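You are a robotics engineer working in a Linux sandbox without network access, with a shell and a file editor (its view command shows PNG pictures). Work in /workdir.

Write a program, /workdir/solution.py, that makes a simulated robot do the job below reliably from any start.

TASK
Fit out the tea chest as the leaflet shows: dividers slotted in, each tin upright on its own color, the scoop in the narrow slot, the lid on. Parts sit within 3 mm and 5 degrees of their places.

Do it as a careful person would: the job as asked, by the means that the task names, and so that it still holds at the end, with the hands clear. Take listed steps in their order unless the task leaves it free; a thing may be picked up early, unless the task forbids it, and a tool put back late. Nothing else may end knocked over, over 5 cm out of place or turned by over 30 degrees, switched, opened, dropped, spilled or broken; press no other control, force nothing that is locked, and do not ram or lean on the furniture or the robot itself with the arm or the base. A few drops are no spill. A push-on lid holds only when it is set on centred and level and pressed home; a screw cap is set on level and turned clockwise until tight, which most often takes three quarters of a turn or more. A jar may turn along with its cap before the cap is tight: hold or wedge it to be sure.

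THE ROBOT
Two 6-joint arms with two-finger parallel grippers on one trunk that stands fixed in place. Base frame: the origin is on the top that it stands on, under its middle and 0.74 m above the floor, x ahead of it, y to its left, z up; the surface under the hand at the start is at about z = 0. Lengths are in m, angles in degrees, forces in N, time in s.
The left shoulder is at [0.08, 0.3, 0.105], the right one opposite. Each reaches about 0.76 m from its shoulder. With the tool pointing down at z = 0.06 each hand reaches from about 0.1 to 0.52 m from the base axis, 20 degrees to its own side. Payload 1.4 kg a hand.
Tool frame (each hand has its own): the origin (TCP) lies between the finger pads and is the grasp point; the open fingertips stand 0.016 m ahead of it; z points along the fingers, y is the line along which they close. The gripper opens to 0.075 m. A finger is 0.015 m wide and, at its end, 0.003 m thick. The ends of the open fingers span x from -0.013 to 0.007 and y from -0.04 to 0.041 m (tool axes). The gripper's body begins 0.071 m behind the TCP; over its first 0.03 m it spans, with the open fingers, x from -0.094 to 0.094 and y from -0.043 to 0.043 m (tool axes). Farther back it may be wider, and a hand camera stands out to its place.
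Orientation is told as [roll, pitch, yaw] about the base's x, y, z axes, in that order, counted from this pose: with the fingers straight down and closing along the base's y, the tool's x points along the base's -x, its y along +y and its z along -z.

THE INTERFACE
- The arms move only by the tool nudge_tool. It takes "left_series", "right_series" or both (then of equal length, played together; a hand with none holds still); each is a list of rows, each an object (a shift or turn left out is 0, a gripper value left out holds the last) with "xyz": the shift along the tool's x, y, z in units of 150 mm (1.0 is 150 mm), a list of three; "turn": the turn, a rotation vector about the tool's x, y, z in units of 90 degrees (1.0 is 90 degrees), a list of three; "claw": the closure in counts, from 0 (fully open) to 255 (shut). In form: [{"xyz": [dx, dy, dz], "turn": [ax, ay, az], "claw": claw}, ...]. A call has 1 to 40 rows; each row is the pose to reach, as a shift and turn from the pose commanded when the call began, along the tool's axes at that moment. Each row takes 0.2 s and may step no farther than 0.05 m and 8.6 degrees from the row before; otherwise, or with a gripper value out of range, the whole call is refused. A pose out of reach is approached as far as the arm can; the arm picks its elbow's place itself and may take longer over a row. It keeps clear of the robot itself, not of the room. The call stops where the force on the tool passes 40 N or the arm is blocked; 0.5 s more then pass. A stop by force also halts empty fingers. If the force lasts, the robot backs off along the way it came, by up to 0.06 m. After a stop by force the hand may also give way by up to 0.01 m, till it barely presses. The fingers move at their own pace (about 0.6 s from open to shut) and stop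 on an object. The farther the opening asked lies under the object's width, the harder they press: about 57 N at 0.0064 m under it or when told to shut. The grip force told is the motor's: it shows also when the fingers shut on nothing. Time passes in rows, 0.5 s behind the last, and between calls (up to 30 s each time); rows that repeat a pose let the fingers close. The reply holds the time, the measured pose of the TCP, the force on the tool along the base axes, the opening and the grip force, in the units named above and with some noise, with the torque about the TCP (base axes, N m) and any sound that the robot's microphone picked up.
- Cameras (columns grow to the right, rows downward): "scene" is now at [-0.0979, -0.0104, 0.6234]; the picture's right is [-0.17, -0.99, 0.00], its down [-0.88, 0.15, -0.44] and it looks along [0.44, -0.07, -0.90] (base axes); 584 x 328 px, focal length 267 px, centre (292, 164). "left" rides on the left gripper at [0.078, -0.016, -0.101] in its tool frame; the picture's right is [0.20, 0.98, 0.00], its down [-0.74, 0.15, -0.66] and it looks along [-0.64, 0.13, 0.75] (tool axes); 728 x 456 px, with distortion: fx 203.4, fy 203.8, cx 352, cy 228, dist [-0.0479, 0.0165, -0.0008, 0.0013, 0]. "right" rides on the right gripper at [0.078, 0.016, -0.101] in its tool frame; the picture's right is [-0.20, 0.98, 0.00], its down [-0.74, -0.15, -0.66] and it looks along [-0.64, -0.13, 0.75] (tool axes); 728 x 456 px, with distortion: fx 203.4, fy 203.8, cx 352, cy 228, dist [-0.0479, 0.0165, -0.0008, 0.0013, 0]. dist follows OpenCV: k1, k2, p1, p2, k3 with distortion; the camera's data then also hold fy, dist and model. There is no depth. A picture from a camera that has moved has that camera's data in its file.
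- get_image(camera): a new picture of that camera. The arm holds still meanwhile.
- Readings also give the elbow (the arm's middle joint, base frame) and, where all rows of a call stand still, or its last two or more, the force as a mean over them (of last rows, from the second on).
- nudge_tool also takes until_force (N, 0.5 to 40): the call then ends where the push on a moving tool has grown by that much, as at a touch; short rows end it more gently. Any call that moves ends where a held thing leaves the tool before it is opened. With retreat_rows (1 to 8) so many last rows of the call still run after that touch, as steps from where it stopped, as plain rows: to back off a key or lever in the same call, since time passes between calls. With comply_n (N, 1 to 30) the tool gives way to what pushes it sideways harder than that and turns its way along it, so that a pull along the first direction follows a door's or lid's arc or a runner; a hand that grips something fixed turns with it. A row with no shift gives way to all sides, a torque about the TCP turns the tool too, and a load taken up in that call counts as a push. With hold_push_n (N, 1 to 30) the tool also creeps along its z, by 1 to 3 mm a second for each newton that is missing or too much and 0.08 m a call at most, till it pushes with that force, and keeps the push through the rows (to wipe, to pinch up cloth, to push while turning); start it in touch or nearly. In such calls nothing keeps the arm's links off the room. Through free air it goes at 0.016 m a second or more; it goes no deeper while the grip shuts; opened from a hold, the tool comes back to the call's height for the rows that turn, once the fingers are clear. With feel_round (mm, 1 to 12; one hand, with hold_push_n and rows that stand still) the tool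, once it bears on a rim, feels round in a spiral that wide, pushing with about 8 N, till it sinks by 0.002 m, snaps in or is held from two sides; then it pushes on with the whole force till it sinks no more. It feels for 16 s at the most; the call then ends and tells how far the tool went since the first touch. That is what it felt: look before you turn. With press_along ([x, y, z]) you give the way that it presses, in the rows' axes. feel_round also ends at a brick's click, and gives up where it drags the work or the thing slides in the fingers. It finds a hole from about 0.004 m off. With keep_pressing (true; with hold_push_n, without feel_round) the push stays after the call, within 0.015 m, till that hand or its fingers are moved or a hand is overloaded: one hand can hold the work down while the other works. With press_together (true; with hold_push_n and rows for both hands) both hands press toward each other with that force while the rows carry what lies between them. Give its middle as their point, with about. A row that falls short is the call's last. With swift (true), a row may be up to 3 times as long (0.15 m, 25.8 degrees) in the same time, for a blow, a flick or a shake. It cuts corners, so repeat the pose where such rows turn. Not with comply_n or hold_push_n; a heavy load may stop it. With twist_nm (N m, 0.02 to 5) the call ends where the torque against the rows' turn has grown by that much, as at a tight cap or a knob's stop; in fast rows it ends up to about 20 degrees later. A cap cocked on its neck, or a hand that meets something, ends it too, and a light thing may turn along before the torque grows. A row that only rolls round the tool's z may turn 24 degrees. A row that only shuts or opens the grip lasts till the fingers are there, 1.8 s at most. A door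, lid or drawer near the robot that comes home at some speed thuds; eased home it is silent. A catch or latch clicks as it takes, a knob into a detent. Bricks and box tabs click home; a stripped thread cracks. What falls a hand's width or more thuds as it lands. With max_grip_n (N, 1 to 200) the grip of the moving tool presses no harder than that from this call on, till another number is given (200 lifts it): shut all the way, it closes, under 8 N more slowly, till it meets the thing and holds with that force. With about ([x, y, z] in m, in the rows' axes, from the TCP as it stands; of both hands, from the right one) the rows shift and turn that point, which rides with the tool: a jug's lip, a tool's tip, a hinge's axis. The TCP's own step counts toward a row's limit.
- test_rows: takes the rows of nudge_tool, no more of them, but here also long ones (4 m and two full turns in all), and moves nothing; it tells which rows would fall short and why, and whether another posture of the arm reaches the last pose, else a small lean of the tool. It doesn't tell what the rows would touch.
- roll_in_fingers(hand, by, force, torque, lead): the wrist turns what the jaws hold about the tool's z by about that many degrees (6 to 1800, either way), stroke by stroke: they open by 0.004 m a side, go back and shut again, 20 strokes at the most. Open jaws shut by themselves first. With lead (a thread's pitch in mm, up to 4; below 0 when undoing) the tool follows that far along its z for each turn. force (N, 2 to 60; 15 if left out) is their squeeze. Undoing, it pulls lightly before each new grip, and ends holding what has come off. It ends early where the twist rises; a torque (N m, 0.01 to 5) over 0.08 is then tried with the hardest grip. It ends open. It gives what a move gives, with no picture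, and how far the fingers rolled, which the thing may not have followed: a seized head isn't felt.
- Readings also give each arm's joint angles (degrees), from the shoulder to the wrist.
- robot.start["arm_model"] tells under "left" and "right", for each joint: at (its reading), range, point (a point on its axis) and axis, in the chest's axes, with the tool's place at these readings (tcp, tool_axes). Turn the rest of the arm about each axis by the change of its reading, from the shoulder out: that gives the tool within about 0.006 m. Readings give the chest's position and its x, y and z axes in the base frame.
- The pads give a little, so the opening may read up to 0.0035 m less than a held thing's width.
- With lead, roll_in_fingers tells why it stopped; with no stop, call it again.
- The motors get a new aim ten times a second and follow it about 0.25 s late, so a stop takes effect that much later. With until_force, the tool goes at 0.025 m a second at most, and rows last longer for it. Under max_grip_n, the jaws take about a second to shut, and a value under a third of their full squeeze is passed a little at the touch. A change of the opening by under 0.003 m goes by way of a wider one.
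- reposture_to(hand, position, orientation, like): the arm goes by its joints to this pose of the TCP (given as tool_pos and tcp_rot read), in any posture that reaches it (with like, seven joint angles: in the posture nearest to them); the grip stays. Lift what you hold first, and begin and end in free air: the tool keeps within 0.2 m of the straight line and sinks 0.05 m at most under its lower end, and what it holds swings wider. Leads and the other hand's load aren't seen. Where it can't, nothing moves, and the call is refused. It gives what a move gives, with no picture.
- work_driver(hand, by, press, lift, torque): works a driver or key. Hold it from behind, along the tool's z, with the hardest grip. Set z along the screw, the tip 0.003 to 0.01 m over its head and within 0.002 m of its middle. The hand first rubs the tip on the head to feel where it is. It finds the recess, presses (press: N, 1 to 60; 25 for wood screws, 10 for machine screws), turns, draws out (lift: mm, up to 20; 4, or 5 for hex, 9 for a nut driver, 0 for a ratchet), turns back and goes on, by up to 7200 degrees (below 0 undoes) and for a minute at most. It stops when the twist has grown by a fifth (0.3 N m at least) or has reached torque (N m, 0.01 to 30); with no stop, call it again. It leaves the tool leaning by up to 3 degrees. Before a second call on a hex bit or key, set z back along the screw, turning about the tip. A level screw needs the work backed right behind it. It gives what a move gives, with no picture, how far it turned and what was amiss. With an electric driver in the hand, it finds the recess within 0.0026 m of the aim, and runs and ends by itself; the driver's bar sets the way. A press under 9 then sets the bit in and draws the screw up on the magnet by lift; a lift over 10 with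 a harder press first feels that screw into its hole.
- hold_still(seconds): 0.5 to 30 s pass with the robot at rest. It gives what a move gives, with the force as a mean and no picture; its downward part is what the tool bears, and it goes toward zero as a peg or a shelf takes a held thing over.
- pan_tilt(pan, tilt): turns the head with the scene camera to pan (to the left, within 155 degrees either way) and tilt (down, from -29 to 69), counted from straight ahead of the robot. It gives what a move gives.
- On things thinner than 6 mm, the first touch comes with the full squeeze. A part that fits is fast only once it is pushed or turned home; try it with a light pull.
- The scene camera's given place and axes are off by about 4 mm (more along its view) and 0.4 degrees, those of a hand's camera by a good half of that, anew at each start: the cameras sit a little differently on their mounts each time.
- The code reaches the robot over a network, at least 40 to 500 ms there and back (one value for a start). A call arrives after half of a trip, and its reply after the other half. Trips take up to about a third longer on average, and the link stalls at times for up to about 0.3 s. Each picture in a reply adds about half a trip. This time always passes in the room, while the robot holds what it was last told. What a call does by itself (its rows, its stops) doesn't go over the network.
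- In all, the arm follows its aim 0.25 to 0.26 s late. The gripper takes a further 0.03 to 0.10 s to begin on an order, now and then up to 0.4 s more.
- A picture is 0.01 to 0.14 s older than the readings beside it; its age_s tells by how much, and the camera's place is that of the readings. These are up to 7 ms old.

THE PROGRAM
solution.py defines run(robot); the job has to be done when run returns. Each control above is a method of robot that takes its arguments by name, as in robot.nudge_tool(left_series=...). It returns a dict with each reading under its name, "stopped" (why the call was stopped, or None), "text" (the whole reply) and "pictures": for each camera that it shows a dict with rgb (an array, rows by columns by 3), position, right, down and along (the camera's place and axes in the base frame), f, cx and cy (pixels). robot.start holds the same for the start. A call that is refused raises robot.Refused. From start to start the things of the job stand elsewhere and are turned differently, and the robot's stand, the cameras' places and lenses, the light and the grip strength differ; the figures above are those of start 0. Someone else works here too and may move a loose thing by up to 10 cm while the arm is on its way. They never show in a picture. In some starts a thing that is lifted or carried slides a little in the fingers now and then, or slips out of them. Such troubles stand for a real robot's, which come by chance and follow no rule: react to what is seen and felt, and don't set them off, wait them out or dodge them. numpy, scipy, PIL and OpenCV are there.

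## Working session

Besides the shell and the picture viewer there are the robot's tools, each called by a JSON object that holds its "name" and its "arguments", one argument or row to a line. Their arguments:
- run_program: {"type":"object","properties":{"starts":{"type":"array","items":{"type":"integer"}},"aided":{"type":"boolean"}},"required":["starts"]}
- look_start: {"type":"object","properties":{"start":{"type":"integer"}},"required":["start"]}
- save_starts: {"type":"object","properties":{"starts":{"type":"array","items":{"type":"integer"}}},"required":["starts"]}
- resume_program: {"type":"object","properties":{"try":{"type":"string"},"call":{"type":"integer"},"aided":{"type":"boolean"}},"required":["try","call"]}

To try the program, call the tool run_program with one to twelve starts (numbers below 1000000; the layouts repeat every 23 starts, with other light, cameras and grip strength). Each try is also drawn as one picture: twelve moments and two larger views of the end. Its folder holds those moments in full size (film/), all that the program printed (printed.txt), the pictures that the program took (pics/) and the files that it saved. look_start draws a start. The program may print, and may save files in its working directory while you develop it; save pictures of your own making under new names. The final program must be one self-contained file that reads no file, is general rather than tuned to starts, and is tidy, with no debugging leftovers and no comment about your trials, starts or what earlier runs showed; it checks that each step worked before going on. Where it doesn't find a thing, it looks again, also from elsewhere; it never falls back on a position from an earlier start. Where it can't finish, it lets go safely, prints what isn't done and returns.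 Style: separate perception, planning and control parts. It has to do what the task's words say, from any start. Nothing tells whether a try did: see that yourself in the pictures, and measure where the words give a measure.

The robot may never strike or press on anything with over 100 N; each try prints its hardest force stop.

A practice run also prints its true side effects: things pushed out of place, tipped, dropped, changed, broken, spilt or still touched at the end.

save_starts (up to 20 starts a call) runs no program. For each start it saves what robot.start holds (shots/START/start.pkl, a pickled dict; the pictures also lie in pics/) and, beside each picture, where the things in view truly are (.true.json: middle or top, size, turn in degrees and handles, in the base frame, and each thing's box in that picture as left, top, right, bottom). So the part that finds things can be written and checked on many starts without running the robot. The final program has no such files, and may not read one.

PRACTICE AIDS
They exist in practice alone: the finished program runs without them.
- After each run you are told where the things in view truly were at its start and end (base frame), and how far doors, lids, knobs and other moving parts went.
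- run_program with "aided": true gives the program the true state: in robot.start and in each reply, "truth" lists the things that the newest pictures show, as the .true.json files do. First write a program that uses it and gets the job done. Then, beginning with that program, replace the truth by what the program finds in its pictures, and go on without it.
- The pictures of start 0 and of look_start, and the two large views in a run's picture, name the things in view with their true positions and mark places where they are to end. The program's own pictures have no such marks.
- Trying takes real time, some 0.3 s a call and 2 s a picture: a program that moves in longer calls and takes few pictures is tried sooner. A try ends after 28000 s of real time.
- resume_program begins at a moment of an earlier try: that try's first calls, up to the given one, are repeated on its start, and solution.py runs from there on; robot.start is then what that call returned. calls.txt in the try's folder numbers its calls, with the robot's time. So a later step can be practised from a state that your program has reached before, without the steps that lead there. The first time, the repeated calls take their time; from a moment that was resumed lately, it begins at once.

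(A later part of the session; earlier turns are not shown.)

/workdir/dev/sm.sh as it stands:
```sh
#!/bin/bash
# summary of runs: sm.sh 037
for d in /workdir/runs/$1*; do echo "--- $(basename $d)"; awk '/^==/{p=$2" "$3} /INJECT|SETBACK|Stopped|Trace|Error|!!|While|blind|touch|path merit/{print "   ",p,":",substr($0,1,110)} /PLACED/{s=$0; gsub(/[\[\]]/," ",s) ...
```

{"name": "run_program", "arguments": {
  "starts": [207,208,209,210,211,212,213,214,215,216,217,218]
}}

```text
start 207: the program ran to its end; ended at 592 s after 249 calls; force stops 0; side effects: none; picture: runs/049_start207/film.png
truly, at the start (base frame, m): tea chest middle [0.235, -0.176, 0.023], turned 91.0 degrees; long divider middle [0.226, -0.417, 0.027], turned -87.0 degrees; short divider middle [0.19, -0.419, 0.027], turned -87.0 degrees; short divider middle [0.154, -0.421, 0.027], turned -87.0 degrees; red tea tin middle [0.317, -0.002, 0.03], turned -50.0 degrees; green tea tin middle [0.071, 0.092, 0.03], turned -37.0 degrees; blue tea tin middle [0.302, 0.17, 0.03], turned -17.0 degrees; yellow tea tin middle [0.427, 0.166, 0.03], turned 22.0 degrees; purple tea tin middle [0.067, -0.091, 0.03], turned 161.0 degrees; black tea tin middle [0.403, -0.082, 0.03], turned 121.0 degrees; tea scoop middle [0.215, 0.107, 0.009], turned 108.0 degrees; tea chest lid middle [0.37, -0.385, 0.032], turned -90.0 degrees; large tier middle [0.37, 0.37, 0.017], turned -90.0 degrees; small tier middle [0.205, 0.36, 0.017], turned -90.0 degrees; leaflet middle [0.569, -0.13, 0.133], turned -90.0 degrees; medium tier middle [0.39, 0.535, 0.017], turned -90.0 degrees
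truly, at the end (base frame, m): tea chest middle [0.235, -0.175, 0.023], turned 91.0 degrees; long divider middle [0.212, -0.175, 0.027], turned 91.0 degrees; short divider middle [0.213, -0.203, 0.027], turned 1.0 degrees; short divider middle [0.212, -0.146, 0.027], turned 1.0 degrees; red tea tin middle [0.185, -0.233, 0.038], turned -20.0 degrees; green tea tin middle [0.184, -0.176, 0.038], turned 38.0 degrees; blue tea tin middle [0.184, -0.117, 0.038], turned -33.0 degrees; yellow tea tin middle [0.427, 0.166, 0.03], turned 22.0 degrees; purple tea tin middle [0.067, -0.091, 0.03], turned 161.0 degrees; black tea tin middle [0.161, 0.012, 0.023], turned -149.0 degrees; tea scoop middle [0.215, 0.107, 0.009], turned 108.0 degrees; tea chest lid middle [0.37, -0.385, 0.032], turned -90.0 degrees

start 208: the program ran to its end; ended at 365 s after 179 calls; force stops 0; side effects: none; picture: runs/049_start208/film.png
truly, at the start (base frame, m): tea chest middle [0.378, 0.193, 0.023], turned -163.0 degrees; long divider middle [0.2, -0.03, 0.027], turned -83.0 degrees; short divider middle [0.164, -0.035, 0.027], turned -83.0 degrees; short divider middle [0.128, -0.039, 0.027], turned -83.0 degrees; red tea tin middle [0.193, 0.261, 0.03], turned -175.0 degrees; green tea tin middle [0.379, 0.578, 0.03], turned 77.0 degrees; blue tea tin middle [0.342, 0.44, 0.03], turned -100.0 degrees; yellow tea tin middle [0.599, 0.603, 0.03], turned -95.0 degrees; purple tea tin middle [0.218, 0.432, 0.03], turned -173.0 degrees; black tea tin middle [0.439, 0.371, 0.03], turned 112.0 degrees; tea scoop middle [0.134, 0.517, 0.009], turned 4.0 degrees; tea chest lid middle [0.491, -0.091, 0.032], turned -90.0 degrees; candelabra arm middle [0.349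, -0.416, 0.051], turned 0.0 degrees; candelabra arm middle [0.349, -0.463, 0.051], turned 0.0 degrees; small tier middle [0.255, 0.71, 0.017], turned -90.0 degrees; candelabra arm middle [0.349, -0.51, 0.051], turned 0.0 degrees
truly, at the end (base frame, m): tea chest middle [0.379, 0.191, 0.023], turned -163.0 degrees; long divider middle [0.385, 0.171, 0.027], turned 17.0 degrees; short divider middle [0.413, 0.179, 0.027], turned -73.0 degrees; short divider middle [0.358, 0.162, 0.027], turned -73.0 degrees; red tea tin middle [0.448, 0.16, 0.038], turned 127.0 degrees; green tea tin middle [0.393, 0.143, 0.038], turned 78.0 degrees; blue tea tin middle [0.339, 0.128, 0.038], turned -174.0 degrees; yellow tea tin middle [0.599, 0.603, 0.03], turned -95.0 degrees; purple tea tin middle [0.218, 0.432, 0.03], turned -173.0 degrees; black tea tin middle [0.417, 0.27, 0.066], turned 131.0 degrees; tea scoop middle [0.134, 0.517, 0.009], turned 4.0 degrees; tea chest lid middle [0.491, -0.091, 0.032], turned -90.0 degrees

start 209: the program ran to its end; ended at 999 s after 443 calls; force stops 0; side effects: none; picture: runs/049_start209/film.png
truly, at the start (base frame, m): tea chest middle [0.301, -0.272, 0.023], turned 6.0 degrees; long divider middle [0.221, -0.479, 0.027], turned -102.0 degrees; short divider middle [0.186, -0.471, 0.027], turned -102.0 degrees; short divider middle [0.151, -0.464, 0.027], turned -102.0 degrees; red tea tin middle [0.078, -0.075, 0.03], turned 157.0 degrees; green tea tin middle [0.313, -0.038, 0.03], turned -91.0 degrees; blue tea tin middle [0.522, 0.077, 0.03], turned 152.0 degrees; yellow tea tin middle [0.454, -0.053, 0.03], turned 106.0 degrees; purple tea tin middle [0.202, 0.062, 0.03], turned -4.0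 degrees; black tea tin middle [0.131, -0.162, 0.03], turned -162.0 degrees; tea scoop middle [0.27, -0.116, 0.009], turned -166.0 degrees; tea chest lid middle [0.407, -0.564, 0.032], turned -84.0 degrees; large tier middle [0.42, 0.22, 0.017], turned -90.0 degrees; medium tier middle [0.44, 0.385, 0.017], turned -90.0 degrees; crown middle [0.275, 0.315, 0.011], turned -90.0 degrees; small tier middle [0.255, 0.21, 0.017], turned -90.0 degrees
truly, at the end (base frame, m): tea chest middle [0.301, -0.27, 0.023], turned 6.0 degrees; long divider middle [0.299, -0.248, 0.027], turned 6.0 degrees; short divider middle [0.27, -0.251, 0.027], turned 96.0 degrees; short divider middle [0.327, -0.245, 0.027], turned 96.0 degrees; red tea tin middle [0.239, -0.226, 0.038], turned 133.0 degrees; green tea tin middle [0.296, -0.22, 0.038], turned 31.0 degrees; blue tea tin middle [0.353, -0.212, 0.038], turned 34.0 degrees; yellow tea tin middle [0.244, -0.282, 0.038], turned -159.0 degrees; purple tea tin middle [0.301, -0.277, 0.038], turned -42.0 degrees; black tea tin middle [0.358, -0.271, 0.038], turned 130.0 degrees; tea scoop middle [0.307, -0.327, 0.017], turned 6.0 degrees; tea chest lid middle [0.3, -0.271, 0.07], turned 6.0 degrees

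start 210: the program ran to its end; ended at 818 s after 371 calls; force stops 0; side effects: none; picture: runs/049_start210/film.png
truly, at the start (base frame, m): tea chest middle [0.232, -0.177, 0.023], turned 107.0 degrees; long divider middle [0.225, -0.432, 0.027], turned -124.0 degrees; short divider middle [0.195, -0.412, 0.027], turned -124.0 degrees; short divider middle [0.165, -0.391, 0.027], turned -124.0 degrees; red tea tin middle [0.424, -0.193, 0.03], turned 46.0 degrees; green tea tin middle [0.439, -0.111, 0.03], turned -178.0 degrees; blue tea tin middle [0.267, 0.0, 0.03], turned 43.0 degrees; yellow tea tin middle [0.418, 0.175, 0.03], turned 69.0 degrees; purple tea tin middle [0.372, 0.091, 0.03], turned 124.0 degrees; black tea tin middle [0.189, -0.019, 0.03], turned 175.0 degrees; tea scoop middle [0.092, 0.088, 0.009], turned 2.0 degrees; tea chest lid middle [0.439, -0.53, 0.032], turned -151.0 degrees; large tier middle [0.42, 0.32, 0.017], turned -90.0 degrees; small tier middle [0.255, 0.31, 0.017], turned -90.0 degrees; divider rest middle [0.195, -0.412, 0.01], turned -124.0 degrees; crown middle [0.275, 0.415, 0.011], turned -90.0 degrees
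truly, at the end (base frame, m): tea chest middle [0.233, -0.177, 0.023], turned 106.0 degrees; long divider middle [0.212, -0.184, 0.027], turned 106.0 degrees; short divider middle [0.22, -0.211, 0.027], turned -164.0 degrees; short divider middle [0.204, -0.156, 0.027], turned 16.0 degrees; red tea tin middle [0.2, -0.246, 0.038], turned -13.0 degrees; green tea tin middle [0.185, -0.191, 0.038], turned 124.0 degrees; blue tea tin middle [0.169, -0.138, 0.038], turned 134.0 degrees; yellow tea tin middle [0.255, -0.23, 0.038], turned -140.0 degrees; purple tea tin middle [0.238, -0.174, 0.038], turned 51.0 degrees; black tea tin middle [0.226, -0.121, 0.038], turned -171.0 degrees; tea chest lid middle [0.234, -0.177, 0.07], turned -74.0 degrees

start 211: the program ran to its end; ended at 860 s after 428 calls; force stops 0; side effects: none; picture: runs/049_start211/film.png
truly, at the start (base frame, m): tea chest middle [0.333, 0.134, 0.023], turned -67.0 degrees; long divider middle [0.228, -0.149, 0.027], turned -62.0 degrees; short divider middle [0.196, -0.166, 0.027], turned -62.0 degrees; short divider middle [0.165, -0.183, 0.027], turned -62.0 degrees; red tea tin middle [0.415, 0.348, 0.03], turned -58.0 degrees; green tea tin middle [0.609, 0.429, 0.03], turned 130.0 degrees; blue tea tin middle [0.068, 0.098, 0.03], turned -91.0 degrees; yellow tea tin middle [0.187, 0.435, 0.03], turned -153.0 degrees; purple tea tin middle [0.15, 0.165, 0.03], turned -46.0 degrees; black tea tin middle [0.372, -0.079, 0.03], turned -105.0 degrees; tea scoop middle [0.298, 0.385, 0.009], turned -49.0 degrees; tea chest lid middle [0.416, -0.255, 0.032], turned -86.0 degrees; candelabra arm middle [0.349, -0.516, 0.051], turned 0.0 degrees; leaflet middle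 [0.612, 0.126, 0.133], turned -88.0 degrees; divider rest middle [0.196, -0.166, 0.01], turned -62.0 degrees; candelabra arm middle [0.349, -0.563, 0.051], turned 0.0 degrees
truly, at the end (base frame, m): tea chest middle [0.333, 0.139, 0.023], turned -64.0 degrees; long divider middle [0.353, 0.149, 0.027], turned -64.0 degrees; short divider middle [0.34, 0.174, 0.027], turned 26.0 degrees; short divider middle [0.365, 0.123, 0.027], turned 26.0 degrees; red tea tin middle [0.354, 0.212, 0.038], turned 157.0 degrees; green tea tin middle [0.379, 0.161, 0.038], turned 91.0 degrees; blue tea tin middle [0.404, 0.11, 0.038], turned -35.0 degrees; yellow tea tin middle [0.302, 0.188, 0.038], turned -143.0 degrees; purple tea tin middle [0.327, 0.136, 0.038], turned -33.0 degrees; black tea tin middle [0.352, 0.086, 0.038], turned -94.0 degrees; tea scoop middle [0.28, 0.114, 0.017], turned -65.0 degrees; tea chest lid middle [0.332, 0.139, 0.07], turned -64.0 degrees

start 212: the program ran to its end; ended at 659 s after 293 calls; force stops 0; side effects: none; picture: runs/049_start212/film.png
truly, at the start (base frame, m): tea chest middle [0.275, 0.008, 0.023], turned 172.0 degrees; long divider middle [0.246, -0.233, 0.027], turned -98.0 degrees; short divider middle [0.21, -0.228, 0.027], turned -98.0 degrees; short divider middle [0.175, -0.223, 0.027], turned -98.0 degrees; red tea tin middle [0.404, 0.284, 0.03], turned 77.0 degrees; green tea tin middle [0.496, 0.354, 0.03], turned 1.0 degrees; blue tea tin middle [0.437, -0.026, 0.03], turned 153.0 degrees; yellow tea tin middle [0.527, 0.282, 0.03], turned -6.0 degrees; purple tea tin middle [0.356, 0.181, 0.03], turned -25.0 degrees; black tea tin middle [0.158, 0.183, 0.03], turned 100.0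 degrees; tea scoop middle [0.25, 0.207, 0.009], turned -71.0 degrees; tea chest lid middle [0.406, -0.251, 0.032], turned -89.0 degrees; divider rest middle [0.21, -0.228, 0.01], turned -98.0 degrees; large tier middle [0.42, 0.52, 0.017], turned -90.0 degrees; small tier middle [0.255, 0.51, 0.017], turned -90.0 degrees; candelabra arm middle [0.349, -0.616, 0.051], turned 0.0 degrees
truly, at the end (base frame, m): tea chest middle [0.275, 0.01, 0.023], turned 172.0 degrees; long divider middle [0.272, -0.012, 0.027], turned 172.0 degrees; short divider middle [0.3, -0.016, 0.027], turned -98.0 degrees; short divider middle [0.244, -0.008, 0.027], turned -98.0 degrees; red tea tin middle [0.324, -0.047, 0.038], turned 24.0 degrees; green tea tin middle [0.268, -0.04, 0.038], turned -52.0 degrees; blue tea tin middle [0.211, -0.032, 0.038], turned 159.0 degrees; yellow tea tin middle [0.527, 0.282, 0.03], turned -6.0 degrees; purple tea tin middle [0.331, 0.055, 0.066], turned -9.0 degrees; black tea tin middle [0.22, 0.024, 0.038], turned 32.0 degrees; tea scoop middle [0.25, 0.207, 0.009], turned -71.0 degrees; tea chest lid middle [0.406, -0.251, 0.032], turned -89.0 degrees

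start 213: the program ran to its end; ended at 567 s after 243 calls; force stops 0; side effects: none; picture: runs/049_start213/film.png
truly, at the start (base frame, m): tea chest middle [0.296, -0.174, 0.023], turned -100.0 degrees; long divider middle [0.284, -0.458, 0.027], turned -54.0 degrees; short divider middle [0.254, -0.479, 0.027], turned -54.0 degrees; short divider middle [0.225, -0.5, 0.027], turned -54.0 degrees; red tea tin middle [0.356, 0.025, 0.03], turned -106.0 degrees; green tea tin middle [0.513, 0.118, 0.03], turned -136.0 degrees; blue tea tin middle [0.103, -0.078, 0.03], turned 104.0 degrees; yellow tea tin middle [0.423, 0.124, 0.03], turned 57.0 degrees; purple tea tin middle [0.443, -0.041, 0.03], turned -94.0 degrees; black tea tin middle [0.256, 0.009, 0.03], turned -23.0 degrees; tea scoop middle [0.073, 0.105, 0.009], turned 26.0 degrees; tea chest lid middle [0.485, -0.531, 0.032], turned -35.0 degrees; large tier middle [0.42, 0.32, 0.017], turned -90.0 degrees; small tier middle [0.255, 0.31, 0.017], turned -90.0 degrees; crown middle [0.275, 0.415, 0.011], turned -90.0 degrees; medium tier middle [0.44, 0.485, 0.017], turned -90.0 degrees
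truly, at the end (base frame, m): tea chest middle [0.297, -0.173, 0.023], turned -100.0 degrees; long divider middle [0.318, -0.176, 0.027], turned 80.0 degrees; short divider middle [0.323, -0.149, 0.027], turned -10.0 degrees; short divider middle [0.313, -0.204, 0.027], turned -10.0 degrees; red tea tin middle [0.356, -0.125, 0.038], turned -11.0 degrees; green tea tin middle [0.346, -0.181, 0.038], turned 171.0 degrees; blue tea tin middle [0.335, -0.238, 0.038], turned 34.0 degrees; yellow tea tin middle [0.423, 0.124, 0.03], turned 57.0 degrees; purple tea tin middle [0.443, -0.041, 0.03], turned -94.0 degrees; black tea tin middle [0.297, -0.118, 0.057], turned -32.0 degrees; tea scoop middle [0.073, 0.105, 0.009], turned 26.0 degrees; tea chest lid middle [0.485, -0.531, 0.032], turned -35.0 degrees

start 214: the program ran to its end; ended at 635 s after 318 calls; force stops 0; side effects: none; picture: runs/049_start214/film.png
truly, at the start (base frame, m): tea chest middle [0.271, 0.125, 0.023], turned -88.0 degrees; long divider middle [0.197, -0.093, 0.027], turned -100.0 degrees; short divider middle [0.162, -0.086, 0.027], turned -100.0 degrees; short divider middle [0.126, -0.08, 0.027], turned -100.0 degrees; red tea tin middle [0.436, 0.175, 0.03], turned -142.0 degrees; green tea tin middle [0.386, 0.415, 0.03], turned 73.0 degrees; blue tea tin middle [0.424, 0.033, 0.03], turned 11.0 degrees; yellow tea tin middle [0.394, 0.288, 0.03], turned -10.0 degrees; purple tea tin middle [0.46, 0.469, 0.03], turned -21.0 degrees; black tea tin middle [0.31, 0.362, 0.03], turned -111.0 degrees; tea scoop middle [0.23, 0.382, 0.009], turned 91.0 degrees; tea chest lid middle [0.401, -0.165, 0.032], turned -90.0 degrees; candelabra arm middle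 [0.349, -0.516, 0.051], turned 0.0 degrees; leaflet middle [0.619, 0.12, 0.133], turned -90.0 degrees; candelabra arm middle [0.349, -0.563, 0.051], turned 0.0 degrees; candelabra arm middle [0.349, -0.61, 0.051], turned 0.0 degrees
truly, at the end (base frame, m): tea chest middle [0.273, 0.123, 0.023], turned -89.0 degrees; long divider middle [0.295, 0.124, 0.027], turned -89.0 degrees; short divider middle [0.294, 0.152, 0.027], turned 1.0 degrees; short divider middle [0.295, 0.095, 0.027], turned 1.0 degrees; red tea tin middle [0.321, 0.182, 0.038], turned -140.0 degrees; green tea tin middle [0.267, 0.067, 0.038], turned 38.0 degrees; blue tea tin middle [0.324, 0.069, 0.038], turned 102.0 degrees; yellow tea tin middle [0.265, 0.179, 0.038], turned -128.0 degrees; purple tea tin middle [0.266, 0.122, 0.038], turned 87.0 degrees; black tea tin middle [0.3, 0.262, 0.023], turned 23.0 degrees; tea scoop middle [0.215, 0.121, 0.017], turned -89.0 degrees; tea chest lid middle [0.272, 0.123, 0.07], turned -89.0 degrees

start 215: the program ran to its end; ended at 752 s after 386 calls; force stops 0; side effects: none; picture: runs/049_start215/film.png
truly, at the start (base frame, m): tea chest middle [0.261, -0.021, 0.023], turned 83.0 degrees; long divider middle [0.247, -0.229, 0.027], turned -94.0 degrees; short divider middle [0.211, -0.227, 0.027], turned -94.0 degrees; short divider middle [0.175, -0.224, 0.027], turned -94.0 degrees; red tea tin middle [0.424, 0.084, 0.03], turned -6.0 degrees; green tea tin middle [0.392, 0.223, 0.03], turned 75.0 degrees; blue tea tin middle [0.445, -0.11, 0.03], turned -131.0 degrees; yellow tea tin middle [0.207, 0.186, 0.03], turned 43.0 degrees; purple tea tin middle [0.477, 0.357, 0.03], turned 39.0 degrees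; black tea tin middle [0.359, 0.387, 0.03], turned -110.0 degrees; tea scoop middle [0.208, 0.311, 0.009], turned 33.0 degrees; tea chest lid middle [0.435, -0.335, 0.032], turned 65.0 degrees; divider rest middle [0.211, -0.227, 0.01], turned -94.0 degrees; large tier middle [0.42, 0.52, 0.017], turned -90.0 degrees; small tier middle [0.255, 0.51, 0.017], turned -90.0 degrees; candelabra arm middle [0.349, -0.616, 0.051], turned 0.0 degrees
truly, at the end (base frame, m): tea chest middle [0.262, -0.02, 0.023], turned 83.0 degrees; long divider middle [0.241, -0.018, 0.027], turned -97.0 degrees; short divider middle [0.237, -0.046, 0.027], turned 173.0 degrees; short divider middle [0.244, 0.011, 0.027], turned 173.0 degrees; red tea tin middle [0.206, -0.069, 0.038], turned -28.0 degrees; green tea tin middle [0.213, -0.013, 0.038], turned -51.0 degrees; blue tea tin middle [0.22, 0.042, 0.038], turned -129.0 degrees; yellow tea tin middle [0.262, -0.076, 0.038], turned -8.0 degrees; purple tea tin middle [0.269, -0.02, 0.038], turned -27.0 degrees; black tea tin middle [0.275, 0.037, 0.038], turned -140.0 degrees; tea scoop middle [0.322, -0.027, 0.017], turned 83.0 degrees; tea chest lid middle [0.263, -0.021, 0.07], turned 83.0 degrees

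start 216: the program ran to its end; ended at 801 s after 333 calls; force stops 0; side effects: none; picture: runs/049_start216/film.png
truly, at the start (base frame, m): tea chest middle [0.254, 0.184, 0.023], turned 11.0 degrees; long divider middle [0.303, -0.063, 0.027], turned -118.0 degrees; short divider middle [0.271, -0.046, 0.027], turned -118.0 degrees; short divider middle [0.24, -0.028, 0.027], turned -118.0 degrees; red tea tin middle [0.185, 0.375, 0.03], turned -148.0 degrees; green tea tin middle [0.378, 0.426, 0.03], turned 89.0 degrees; blue tea tin middle [0.451, 0.54, 0.03], turned -3.0 degrees; yellow tea tin middle [0.271, 0.398, 0.03], turned -16.0 degrees; purple tea tin middle [0.221, 0.562, 0.03], turned 143.0 degrees; black tea tin middle [0.629, 0.542, 0.03], turned -104.0 degrees; tea scoop middle [0.103, 0.463, 0.009], turned -19.0 degrees; tea chest lid middle [0.463, -0.097, 0.032], turned -4.0 degrees; candelabra arm middle [0.349, -0.416, 0.051], turned 0.0 degrees; candelabra arm middle [0.349, -0.463, 0.051], turned 0.0 degrees; small tier middle [0.255, 0.71, 0.017], turned -90.0 degrees; candelabra arm middle [0.349, -0.51, 0.051], turned 0.0 degrees
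truly, at the end (base frame, m): tea chest middle [0.255, 0.184, 0.023], turned 11.0 degrees; long divider middle [0.251, 0.205, 0.027], turned -169.0 degrees; short divider middle [0.223, 0.2, 0.027], turned -79.0 degrees; short divider middle [0.279, 0.211, 0.027], turned -79.0 degrees; red tea tin middle [0.188, 0.223, 0.038], turned -93.0 degrees; green tea tin middle [0.245, 0.234, 0.038], turned 24.0 degrees; blue tea tin middle [0.301, 0.244, 0.038], turned 97.0 degrees; yellow tea tin middle [0.201, 0.166, 0.038], turned -170.0 degrees; purple tea tin middle [0.257, 0.178, 0.038], turned -42.0 degrees; black tea tin middle [0.311, 0.188, 0.038], turned -136.0 degrees; tea scoop middle [0.266, 0.126, 0.017], turned 11.0 degrees; tea chest lid middle [0.255, 0.184, 0.07], turned 11.0 degrees

start 217: the program ran to its end; ended at 789 s after 339 calls; force stops 0; side effects: none; picture: runs/049_start217/film.png
truly, at the start (base frame, m): tea chest middle [0.29, 0.098, 0.023], turned 167.0 degrees; long divider middle [0.257, -0.138, 0.027], turned -106.0 degrees; short divider middle [0.222, -0.128, 0.027], turned -106.0 degrees; short divider middle [0.188, -0.118, 0.027], turned -106.0 degrees; red tea tin middle [0.085, 0.139, 0.03], turned 46.0 degrees; green tea tin middle [0.518, 0.468, 0.03], turned -101.0 degrees; blue tea tin middle [0.475, 0.103, 0.03], turned 89.0 degrees; yellow tea tin middle [0.182, 0.488, 0.03], turned -172.0 degrees; purple tea tin middle [0.455, 0.208, 0.03], turned 166.0 degrees; black tea tin middle [0.323, 0.389, 0.03], turned 133.0 degrees; tea scoop middle [0.219, 0.352, 0.009], turned 81.0 degrees; tea chest lid middle [0.407, -0.134, 0.032], turned -94.0 degrees; candelabra arm middle [0.349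, -0.516, 0.051], turned 0.0 degrees; divider rest middle [0.222, -0.128, 0.01], turned -106.0 degrees; leaflet middle [0.619, 0.12, 0.133], turned -90.0 degrees; candelabra arm middle [0.349, -0.563, 0.051], turned 0.0 degrees
truly, at the end (base frame, m): tea chest middle [0.288, 0.097, 0.023], turned 167.0 degrees; tea chest lid middle [0.289, 0.098, 0.07], turned -13.0 degrees

start 218: the program ran to its end; ended at 1600 s after 640 calls; force stops 0; side effects: none; picture: runs/049_start218/film.png
truly, at the start (base frame, m): tea chest middle [0.384, -0.01, 0.023], turned 89.0 degrees; long divider middle [0.255, -0.186, 0.027], turned -83.0 degrees; short divider middle [0.219, -0.191, 0.027], turned -83.0 degrees; short divider middle [0.183, -0.195, 0.027], turned -83.0 degrees; red tea tin middle [0.522, 0.348, 0.03], turned -175.0 degrees; green tea tin middle [0.152, 0.201, 0.03], turned -144.0 degrees; blue tea tin middle [0.213, 0.05, 0.03], turned 110.0 degrees; yellow tea tin middle [0.43, 0.354, 0.03], turned 46.0 degrees; purple tea tin middle [0.399, 0.272, 0.03], turned 74.0 degrees; black tea tin middle [0.397, 0.198, 0.03], turned -101.0 degrees; tea scoop middle [0.279, 0.19, 0.009], turned -118.0 degrees; tea chest lid middle [0.478, -0.354, 0.032], turned -172.0 degrees; divider rest middle [0.219, -0.191, 0.01], turned -83.0 degrees; large tier middle [0.42, 0.52, 0.017], turned -90.0 degrees; small tier middle [0.255, 0.51, 0.017], turned -90.0 degrees; candelabra arm middle [0.349, -0.616, 0.051], turned 0.0 degrees
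truly, at the end (base frame, m): tea chest middle [0.384, -0.009, 0.023], turned 89.0 degrees; tea chest lid middle [0.392, -0.002, 0.078], turned -94.0 degrees; small tier middle [0.255, 0.51, 0.017], turned -90.0 degrees; large tier middle [0.42, 0.52, 0.017], turned -90.0 degrees
```

```bash
cd /workdir/dev; ./sm.sh 049 10 | cut -c1-140 | grep -v "path merit"
```

```text
--- 049_start207
      1     black tin :   INJECT black tin row 8 of 23 [0.2718, -0.1002, 0.1699]
      1     black tin :   SETBACK the right arm was stopped: injected drop
      1     black tin :   SETBACK the black tin has fallen over
      1     black tin :   SETBACK the fallen black tin isn't where it was
      1     black tin :   SETBACK the black tin isn't where it was
     13     black tin :   SETBACK no arm can bring the black tin to its place
      1     black tin : Stopped, as no arm can bring the black tin to its place.
      1    placed:  1.1 0.3 0.5 0.2 0.4 1.3 | relays 2 | real 790
--- 049_start208
      1     black tin :   INJECT black tin row 7 of 19 [0.3272, 0.1845, 0.1881]
      1     black tin :   SETBACK the left arm was stopped: injected drop
      1     black tin :   SETBACK the black tin isn't where it was
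     17     black tin :   SETBACK no arm can bring the black tin to its place
      1     black tin : Stopped, as no arm can bring the black tin to its place.
      1    placed:  1.2 0.7 0.6 1.4 1.1 0.2 | relays  | real 645
--- 049_start209
      1     green tin :   !! 139 heard: thud
      1     green tin :   INJECT green tin row 5 of 28 [0.3188, -0.1281, 0.1732]
      1     green tin :   SETBACK the right arm was stopped: injected drop
      1     green tin :   SETBACK the green tin isn't where it was
      1     green tin :   SETBACK the green tin has fallen over
      1     purple tin :   !! 249 heard: thud
      1     purple tin :   !! 249 stopped in row 14 (right hand): the held thing left the tool; the commanded pose is now the measured 
      1     purple tin :   SETBACK the right arm was stopped: stopped in row 14 (right hand): the held thing left the tool; the command
      1     purple tin :   SETBACK the purple tin isn't where it was
      1     lid  :   INJECT bias [-0.007  0.003 -1.482]
--- 049_start210
      1     black tin :   INJECT black tin row 3 of 13 [0.2224, -0.1292, 0.1519]
      1     black tin :   SETBACK the right arm was stopped: injected drop
      1     lid  :   INJECT bias [-0.007 -0.004 -0.19 ]
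      1     lid  :   SETBACK the chest has to be measured anew
      1    placed:  1.0 0.5 0.6 0.4 0.7 1.2 0.5 1.1 0.1 1.5 2.1 2.2 0.5 | relays 2 | real 739
--- 049_start211
      1     long divider :   SETBACK the long divider doesn't go in
      1     red tin :   !! 229 heard: thud
      1     red tin :   INJECT red tin row 7 of 25 [0.3823, 0.2576, 0.1785]
      1     red tin :   SETBACK the left arm was stopped: injected drop
      1     lid  :   INJECT bias [-0.008  0.     0.735]
      1    placed:  1.2 0.4 0.5 0.9 0.5 0.5 2.6 0.7 0.6 0.5 0.5 1.1 | relays 2 | real 943
--- 049_start212
      1     purple tin :   INJECT purple tin row 8 of 20 [0.2766, 0.0242, 0.1862]
      1     purple tin :   SETBACK the left arm was stopped: injected drop
      3     purple tin :   SETBACK the purple tin isn't where it was
      1     purple tin :   SETBACK the purple tin has fallen over
     14     purple tin :   SETBACK no arm can bring the fallen purple tin to its place
      1     purple tin : Stopped, as no arm can bring the fallen purple tin to its place.
      1    placed:  1.1 0.5 0.4 0.8 0.5 1.7 0.4 | relays  | real 842
--- 049_start213
      1     black tin :   INJECT black tin row 6 of 18 [0.292, -0.2008, 0.1738]
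      1     black tin :   SETBACK the right arm was stopped: injected drop
      2     black tin :   SETBACK the black tin isn't where it was
     16     black tin :   SETBACK no arm can bring the black tin to its place
      1     black tin : Stopped, as no arm can bring the black tin to its place.
      1    placed:  0.5 0.6 0.5 1.4 0.5 0.2 | relays 3 | real 856
--- 049_start214
      1     black tin :   INJECT black tin row 8 of 22 [0.3049, 0.1161, 0.1637]
      1     black tin :   SETBACK the left arm was stopped: injected drop
      1     lid  :   INJECT bias [0.001 0.008 2.24 ]
      1     lid  :   SETBACK the chest has to be measured anew
      1    placed:  0.9 0.4 0.8 1.1 1.2 0.7 0.7 1.4 1.4 1.2 0.8 | relays  | real 632
--- 049_start215
      1     black tin :   !! 175 heard: thud
      1     black tin :   INJECT black tin row 8 of 28 [0.3603, 0.1825, 0.174]
      1     black tin :   SETBACK the left arm was stopped: injected drop
      1     lid  :   INJECT bias [-0.008 -0.002  3.057]
      1     lid  :   SETBACK the chest has to be measured anew
      1    placed:  1.1 0.3 0.4 0.1 0.8 0.7 1.5 0.5 1.1 1.9 1.4 4.4 0.9 | relays 2 | real 697
--- 049_start216
      1     black tin :   !! 195 heard: thud
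      1     black tin :   INJECT black tin row 8 of 40 [0.5097, 0.4903, 0.4044]
      1     black tin :   SETBACK the left arm was stopped: injected drop
      1     lid  :   INJECT bias [ 0.008 -0.    -3.134]
      1    placed:  1.1 0.4 0.3 0.8 0.5 1.1 0.6 0.6 0.5 0.3 0.8 | relays 6 | real 788
--- 049_start217
      1     black tin :   !! 166 heard: thud
      1     black tin :   INJECT black tin row 7 of 26 [0.3092, 0.2171, 0.1795]
      1     black tin :   SETBACK the left arm was stopped: injected drop
      1     lid  :   INJECT bias [-0.003  0.008  0.809]
      1     lid  :   SETBACK the chest has to be measured anew
      1    placed:  0.6 0.5 0.5 0.9 1.6 0.2 1.2 0.8 0.4 0.1 7.5 1.3 | relays  | real 754
--- 049_start218
      1     yellow tin :   !! 228 heard: thud
      1     yellow tin :   INJECT yellow tin row 11 of 26 [0.4273, 0.0043, 0.1977]
      1     yellow tin :   SETBACK the left arm was stopped: injected drop
      1     lid  :   INJECT bias [ 0.006 -0.006 -2.213]
      1     lid  :   SETBACK the lid isn't where it was
      6     lid  :   SETBACK the chest can't be found
      1     lid  : Traceback (most recent call last):
      1     lid  :     if s._n>640: raise RuntimeError('dev cap')
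      1     lid  : RuntimeError: dev cap
      1    placed:  1.3 0.5 0.1 0.8 1.0 0.5 1.1 2.0 1.4 1.1 3.8 21.5 | relays  | real 1308
```

```bash
cd /workdir/runs; for s in 207 208 212 213 214; do echo "--- $s"; awk '/INJECT (black|purple)/{p=1} p' 049_start$s/trace.txt | grep -v "held\|no arm" | uniq | head -22 | cut -c1-120; done
```

```text
--- 207
  INJECT black tin row 8 of 23 [0.2718, -0.1002, 0.1699]
  SETBACK the right arm was stopped: injected drop
  plan black tin -1  0.94
    [173] black tin r0 sup 0.12 n 11 d [-0.3  0.2 -2.5] [-0.7 -1.3  0. ]
    [173] black tin r0.04 sup 0.29 n 27 d [-21.5  -0.3   6.3] [ 1.5 -2.1  0. ]
    [173] black tin r0.13 sup 0.42 n 39 d [-73.1  -2.4 -17.4] [ 7.4 -2.7 -0.8]
    [173] fallen black tin r0.04 sup 0.29 n 33 d [-23.9   3.9  -2.5] [-0.1 -1.4  2.8]
    [173] fallen black tin r0.13 sup 0.81 n 56 d [-82.3  -7.9  -3.9] [  -1.6   -0.1 -166.7]
  SETBACK the black tin has fallen over
  plan fallen black tin -1 relay 11.19
    [177] fallen black tin r0 sup 0.78 n 57 d [ 0.4  0.1 -2. ] [-0.2 -1.4  0.1]
    [179] fallen black tin r0 sup 0.77 n 56 d [ 1.2 -0.1 -3.2] [-0.1 -1.3 -0.2]
    [182] fallen black tin r0 sup 0.93 n 38 d [ 1.1 -0.1 -1.9] [ 0.1 -1.1  0. ]
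  plan fallen black tin -1 relay 11.12
  plan fallen black tin 1  8.56
    [194] fallen black tin r0 sup 0.34 n 30 d [-5.1 -2.6 -2.7] [ 0.  -2.1  0.4]
    [194] fallen black tin r0.04 sup 0.70 n 32 d [ 1.2 -3.   4.7] [  20.7    0.3 -176.6]
    [194] fallen black tin r0.13 sup 0.70 n 32 d [ 1.2 -3.   4.7] [  20.7    0.3 -176.6]
  SETBACK the fallen black tin isn't where it was
  find 200 {'bla': np.float64(1.26)}
  find 206 {'bla': np.float64(1.26)}
  find 208 {'bla': np.float64(1.26)}
--- 208
  INJECT black tin row 7 of 19 [0.3272, 0.1845, 0.1881]
  SETBACK the left arm was stopped: injected drop
  plan black tin 1  7.87
    [169] black tin r0 sup 0.00 n 0 d [0. 0. 0.] [0. 0. 0.]
    [169] black tin r0.04 sup 0.00 n 0 d [0. 0. 0.] [0. 0. 0.]
    [169] black tin r0.13 sup 0.00 n 0 d [0. 0. 0.] [0. 0. 0.]
    [169] fallen black tin r0.04 sup 0.00 n 0 d [0. 0. 0.] [0. 0. 0.]
    [169] fallen black tin r0.13 sup 0.00 n 0 d [0. 0. 0.] [0. 0. 0.]
  SETBACK the black tin isn't where it was
  find 175 {'bla': np.float64(1.3)}
  plan black tin -1  inf
Not in place: black tin, purple tin, yellow tin, scoop, lid.
real time 645
--- 212
  INJECT purple tin row 8 of 20 [0.2766, 0.0242, 0.1862]
  SETBACK the left arm was stopped: injected drop
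  plan purple tin -1  7.56
    [202] purple tin r0 sup 0.13 n 3 d [-0.9  0.5 -0.7] [-0.1 -0.1  0. ]
    [202] purple tin r0.04 sup 0.24 n 4 d [-2.4  4.5 -9.2] [-0.4 -0.4 -0. ]
    [202] purple tin r0.13 sup 0.24 n 4 d [-2.4  4.5 -9.2] [-0.4 -0.4 -0. ]
    [202] fallen purple tin r0.04 sup 0.75 n 15 d [ 6.7  8.3 -0.2] [-0.1 -1.4  0.6]
  SETBACK the purple tin isn't where it was
  find 208 {'pur': np.float64(0.9)}
  find 214 {'pur': np.float64(0.9)}
  find 216 {'pur': np.float64(0.9)}
  find 218 {'pur': np.float64(0.9)}
  find 220 {'pur': np.float64(0.9)}
  find 222 {'pur': np.float64(0.9)}
  find 224 {'pur': np.float64(0.9)}
  find 226 {'pur': np.float64(1.07)}
  find 228 {'pur': np.float64(1.07)}
  plan purple tin 1  2.12
    [233] purple tin r0 sup 0.04 n 3 d [-1.4 -2.7  1.2] [ 0.2 -0.6  0. ]
    [233] purple tin r0.04 sup 0.07 n 5 d [-7.9 20.6  3.9] [-0.7 -1.   0. ]
    [233] purple tin r0.13 sup 0.07 n 5 d [-7.9 20.6  3.9] [-0.7 -1.   0. ]
    [233] fallen purple tin r0.04 sup 0.08 n 6 d [-17.5  15.4  -3.6] [   2.8   -0.6 -178.6]
--- 213
  INJECT black tin row 6 of 18 [0.292, -0.2008, 0.1738]
  SETBACK the right arm was stopped: injected drop
  plan black tin -1  3.09
    [186] black tin r0 sup 0.22 n 20 d [-1.5 -1.3 -0. ] [ 1.6  1.  -0. ]
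    [186] black tin r0.04 sup 0.29 n 27 d [-8.4 -6.  -9.1] [-0.2 -1.7  0. ]
    [186] black tin r0.13 sup 0.29 n 27 d [-8.4 -6.  -9.1] [-0.2 -1.7  0. ]
    [186] fallen black tin r0.04 sup 0.32 n 36 d [-15.9  -5.7 -10. ] [ 0.4  1.2 -6.1]
    [186] fallen black tin r0.13 sup 0.32 n 36 d [-15.9  -5.7 -10. ] [ 0.4  1.2 -6.1]
  SETBACK the black tin isn't where it was
  find 192 {'bla': np.float64(1.24)}
  find 198 {'bla': np.float64(1.24)}
  find 200 {'bla': np.float64(1.24)}
  find 202 {'bla': np.float64(1.24)}
  find 204 {'bla': np.float64(1.24)}
  find 206 {'bla': np.float64(1.24)}
  find 208 {'bla': np.float64(1.24)}
  find 210 {'bla': np.float64(1.24)}
  find 212 {'bla': np.float64(1.24)}
  plan black tin 1 relay 3.44
    [216] black tin r0 sup 0.16 n 15 d [-2.3 -2.4  4.7] [0.2 0.9 0. ]
    [216] black tin r0.04 sup 0.40 n 36 d [-26.7  20.4 -14. ] [ 0.1 -1.3 -0. ]
    [216] black tin r0.13 sup 0.18 n 16 d [-8.9  2.  10.8] [ 1.3  1.7 -0. ]
--- 214
  INJECT black tin row 8 of 22 [0.3049, 0.1161, 0.1637]
  SETBACK the left arm was stopped: injected drop
  plan black tin 1  7.18
    [178] black tin r0 sup 0.20 n 12 d [-1.3 -1.6 -0.2] [-0.   0.4 -0. ]
    [178] black tin r0.04 sup 0.88 n 62 d [ 8.6 -9.5  7.3] [-1.   1.7 -0. ]
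  plan black tin 1  5.69
    [180] black tin r0 sup 0.91 n 59 d [ 2.  -0.2  6.4] [ 1.3 -1.2 -0. ]
    [182] black tin r0 sup 0.84 n 56 d [1.  1.2 6.7] [ 1.  -0.7 -0. ]
    [185] black tin r0 sup 0.98 n 40 d [-0.6  0.2  6.5] [ 1.  -0.1  0. ]
  plan black tin 1  1.3
  seat [-48.  16.  99.  65.  -0. -19.]
    [188] chest r0 sup 0.76 n 750 d [-3.7 -2.1 -0.2] [-1.8  0.2  0. ]
    [190] chest r0 sup 0.72 n 682 d [-0.2 -0.3 -0.1] [-0.5  0.   0.1]
    [192] chest r0 sup 0.73 n 642 d [ 0.  -0.3 -0.8] [-0.4  0.1  0.1]
   line [ 0.03  0.19 -0.39] [-0.24 -0.03  0.07] top -0.3 chest [274.4 124.1] -88.4
    [194] chest r0 sup 0.77 n 623 d [ 0.1 -0.2 -0.7] [-0.3  0.  -0.1]
   sink 30 [-0.23 -0.01  0.68] [ 0.18  0.26 -0.01] top 0.8 chest [274.5 123.9] -88.4
    [196] chest r0 sup 0.86 n 567 d [-0.  -0.2 -0.9] [-0.2  0.  -0. ]
   sink 1 [ 0.64 -0.23 -0.76] [ 0.21  0.21 -0.  ] top -0.6 chest [274.5 123.9] -88.4
    [199] chest r0 sup 0.77 n 695 d [-0.5 -0.4  0.2] [-0.1  0.   0. ]
    [199] black tin within sup 0.85 n 67 [ 0.71  0.25 -0.19] [ 0.1 -0.  -0. ]
    [199] blue tin within sup 0.75 n 30 [ 0.67 -0.21  0.1 ] [ 0.1  0.2 -0. ]
```

```bash
cd /workdir; wc -l src/*.py; ls runs | tail -5
```

```text
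   108 src/0_head.py
   348 src/1_parts.py
   258 src/1b_things.py
   258 src/2_perception.py
   350 src/2b_eyes.py
   321 src/3_planning.py
   389 src/4_control.py
   321 src/5_job.py
  2353 total
049_start214
049_start215
049_start216
049_start217
049_start218
```

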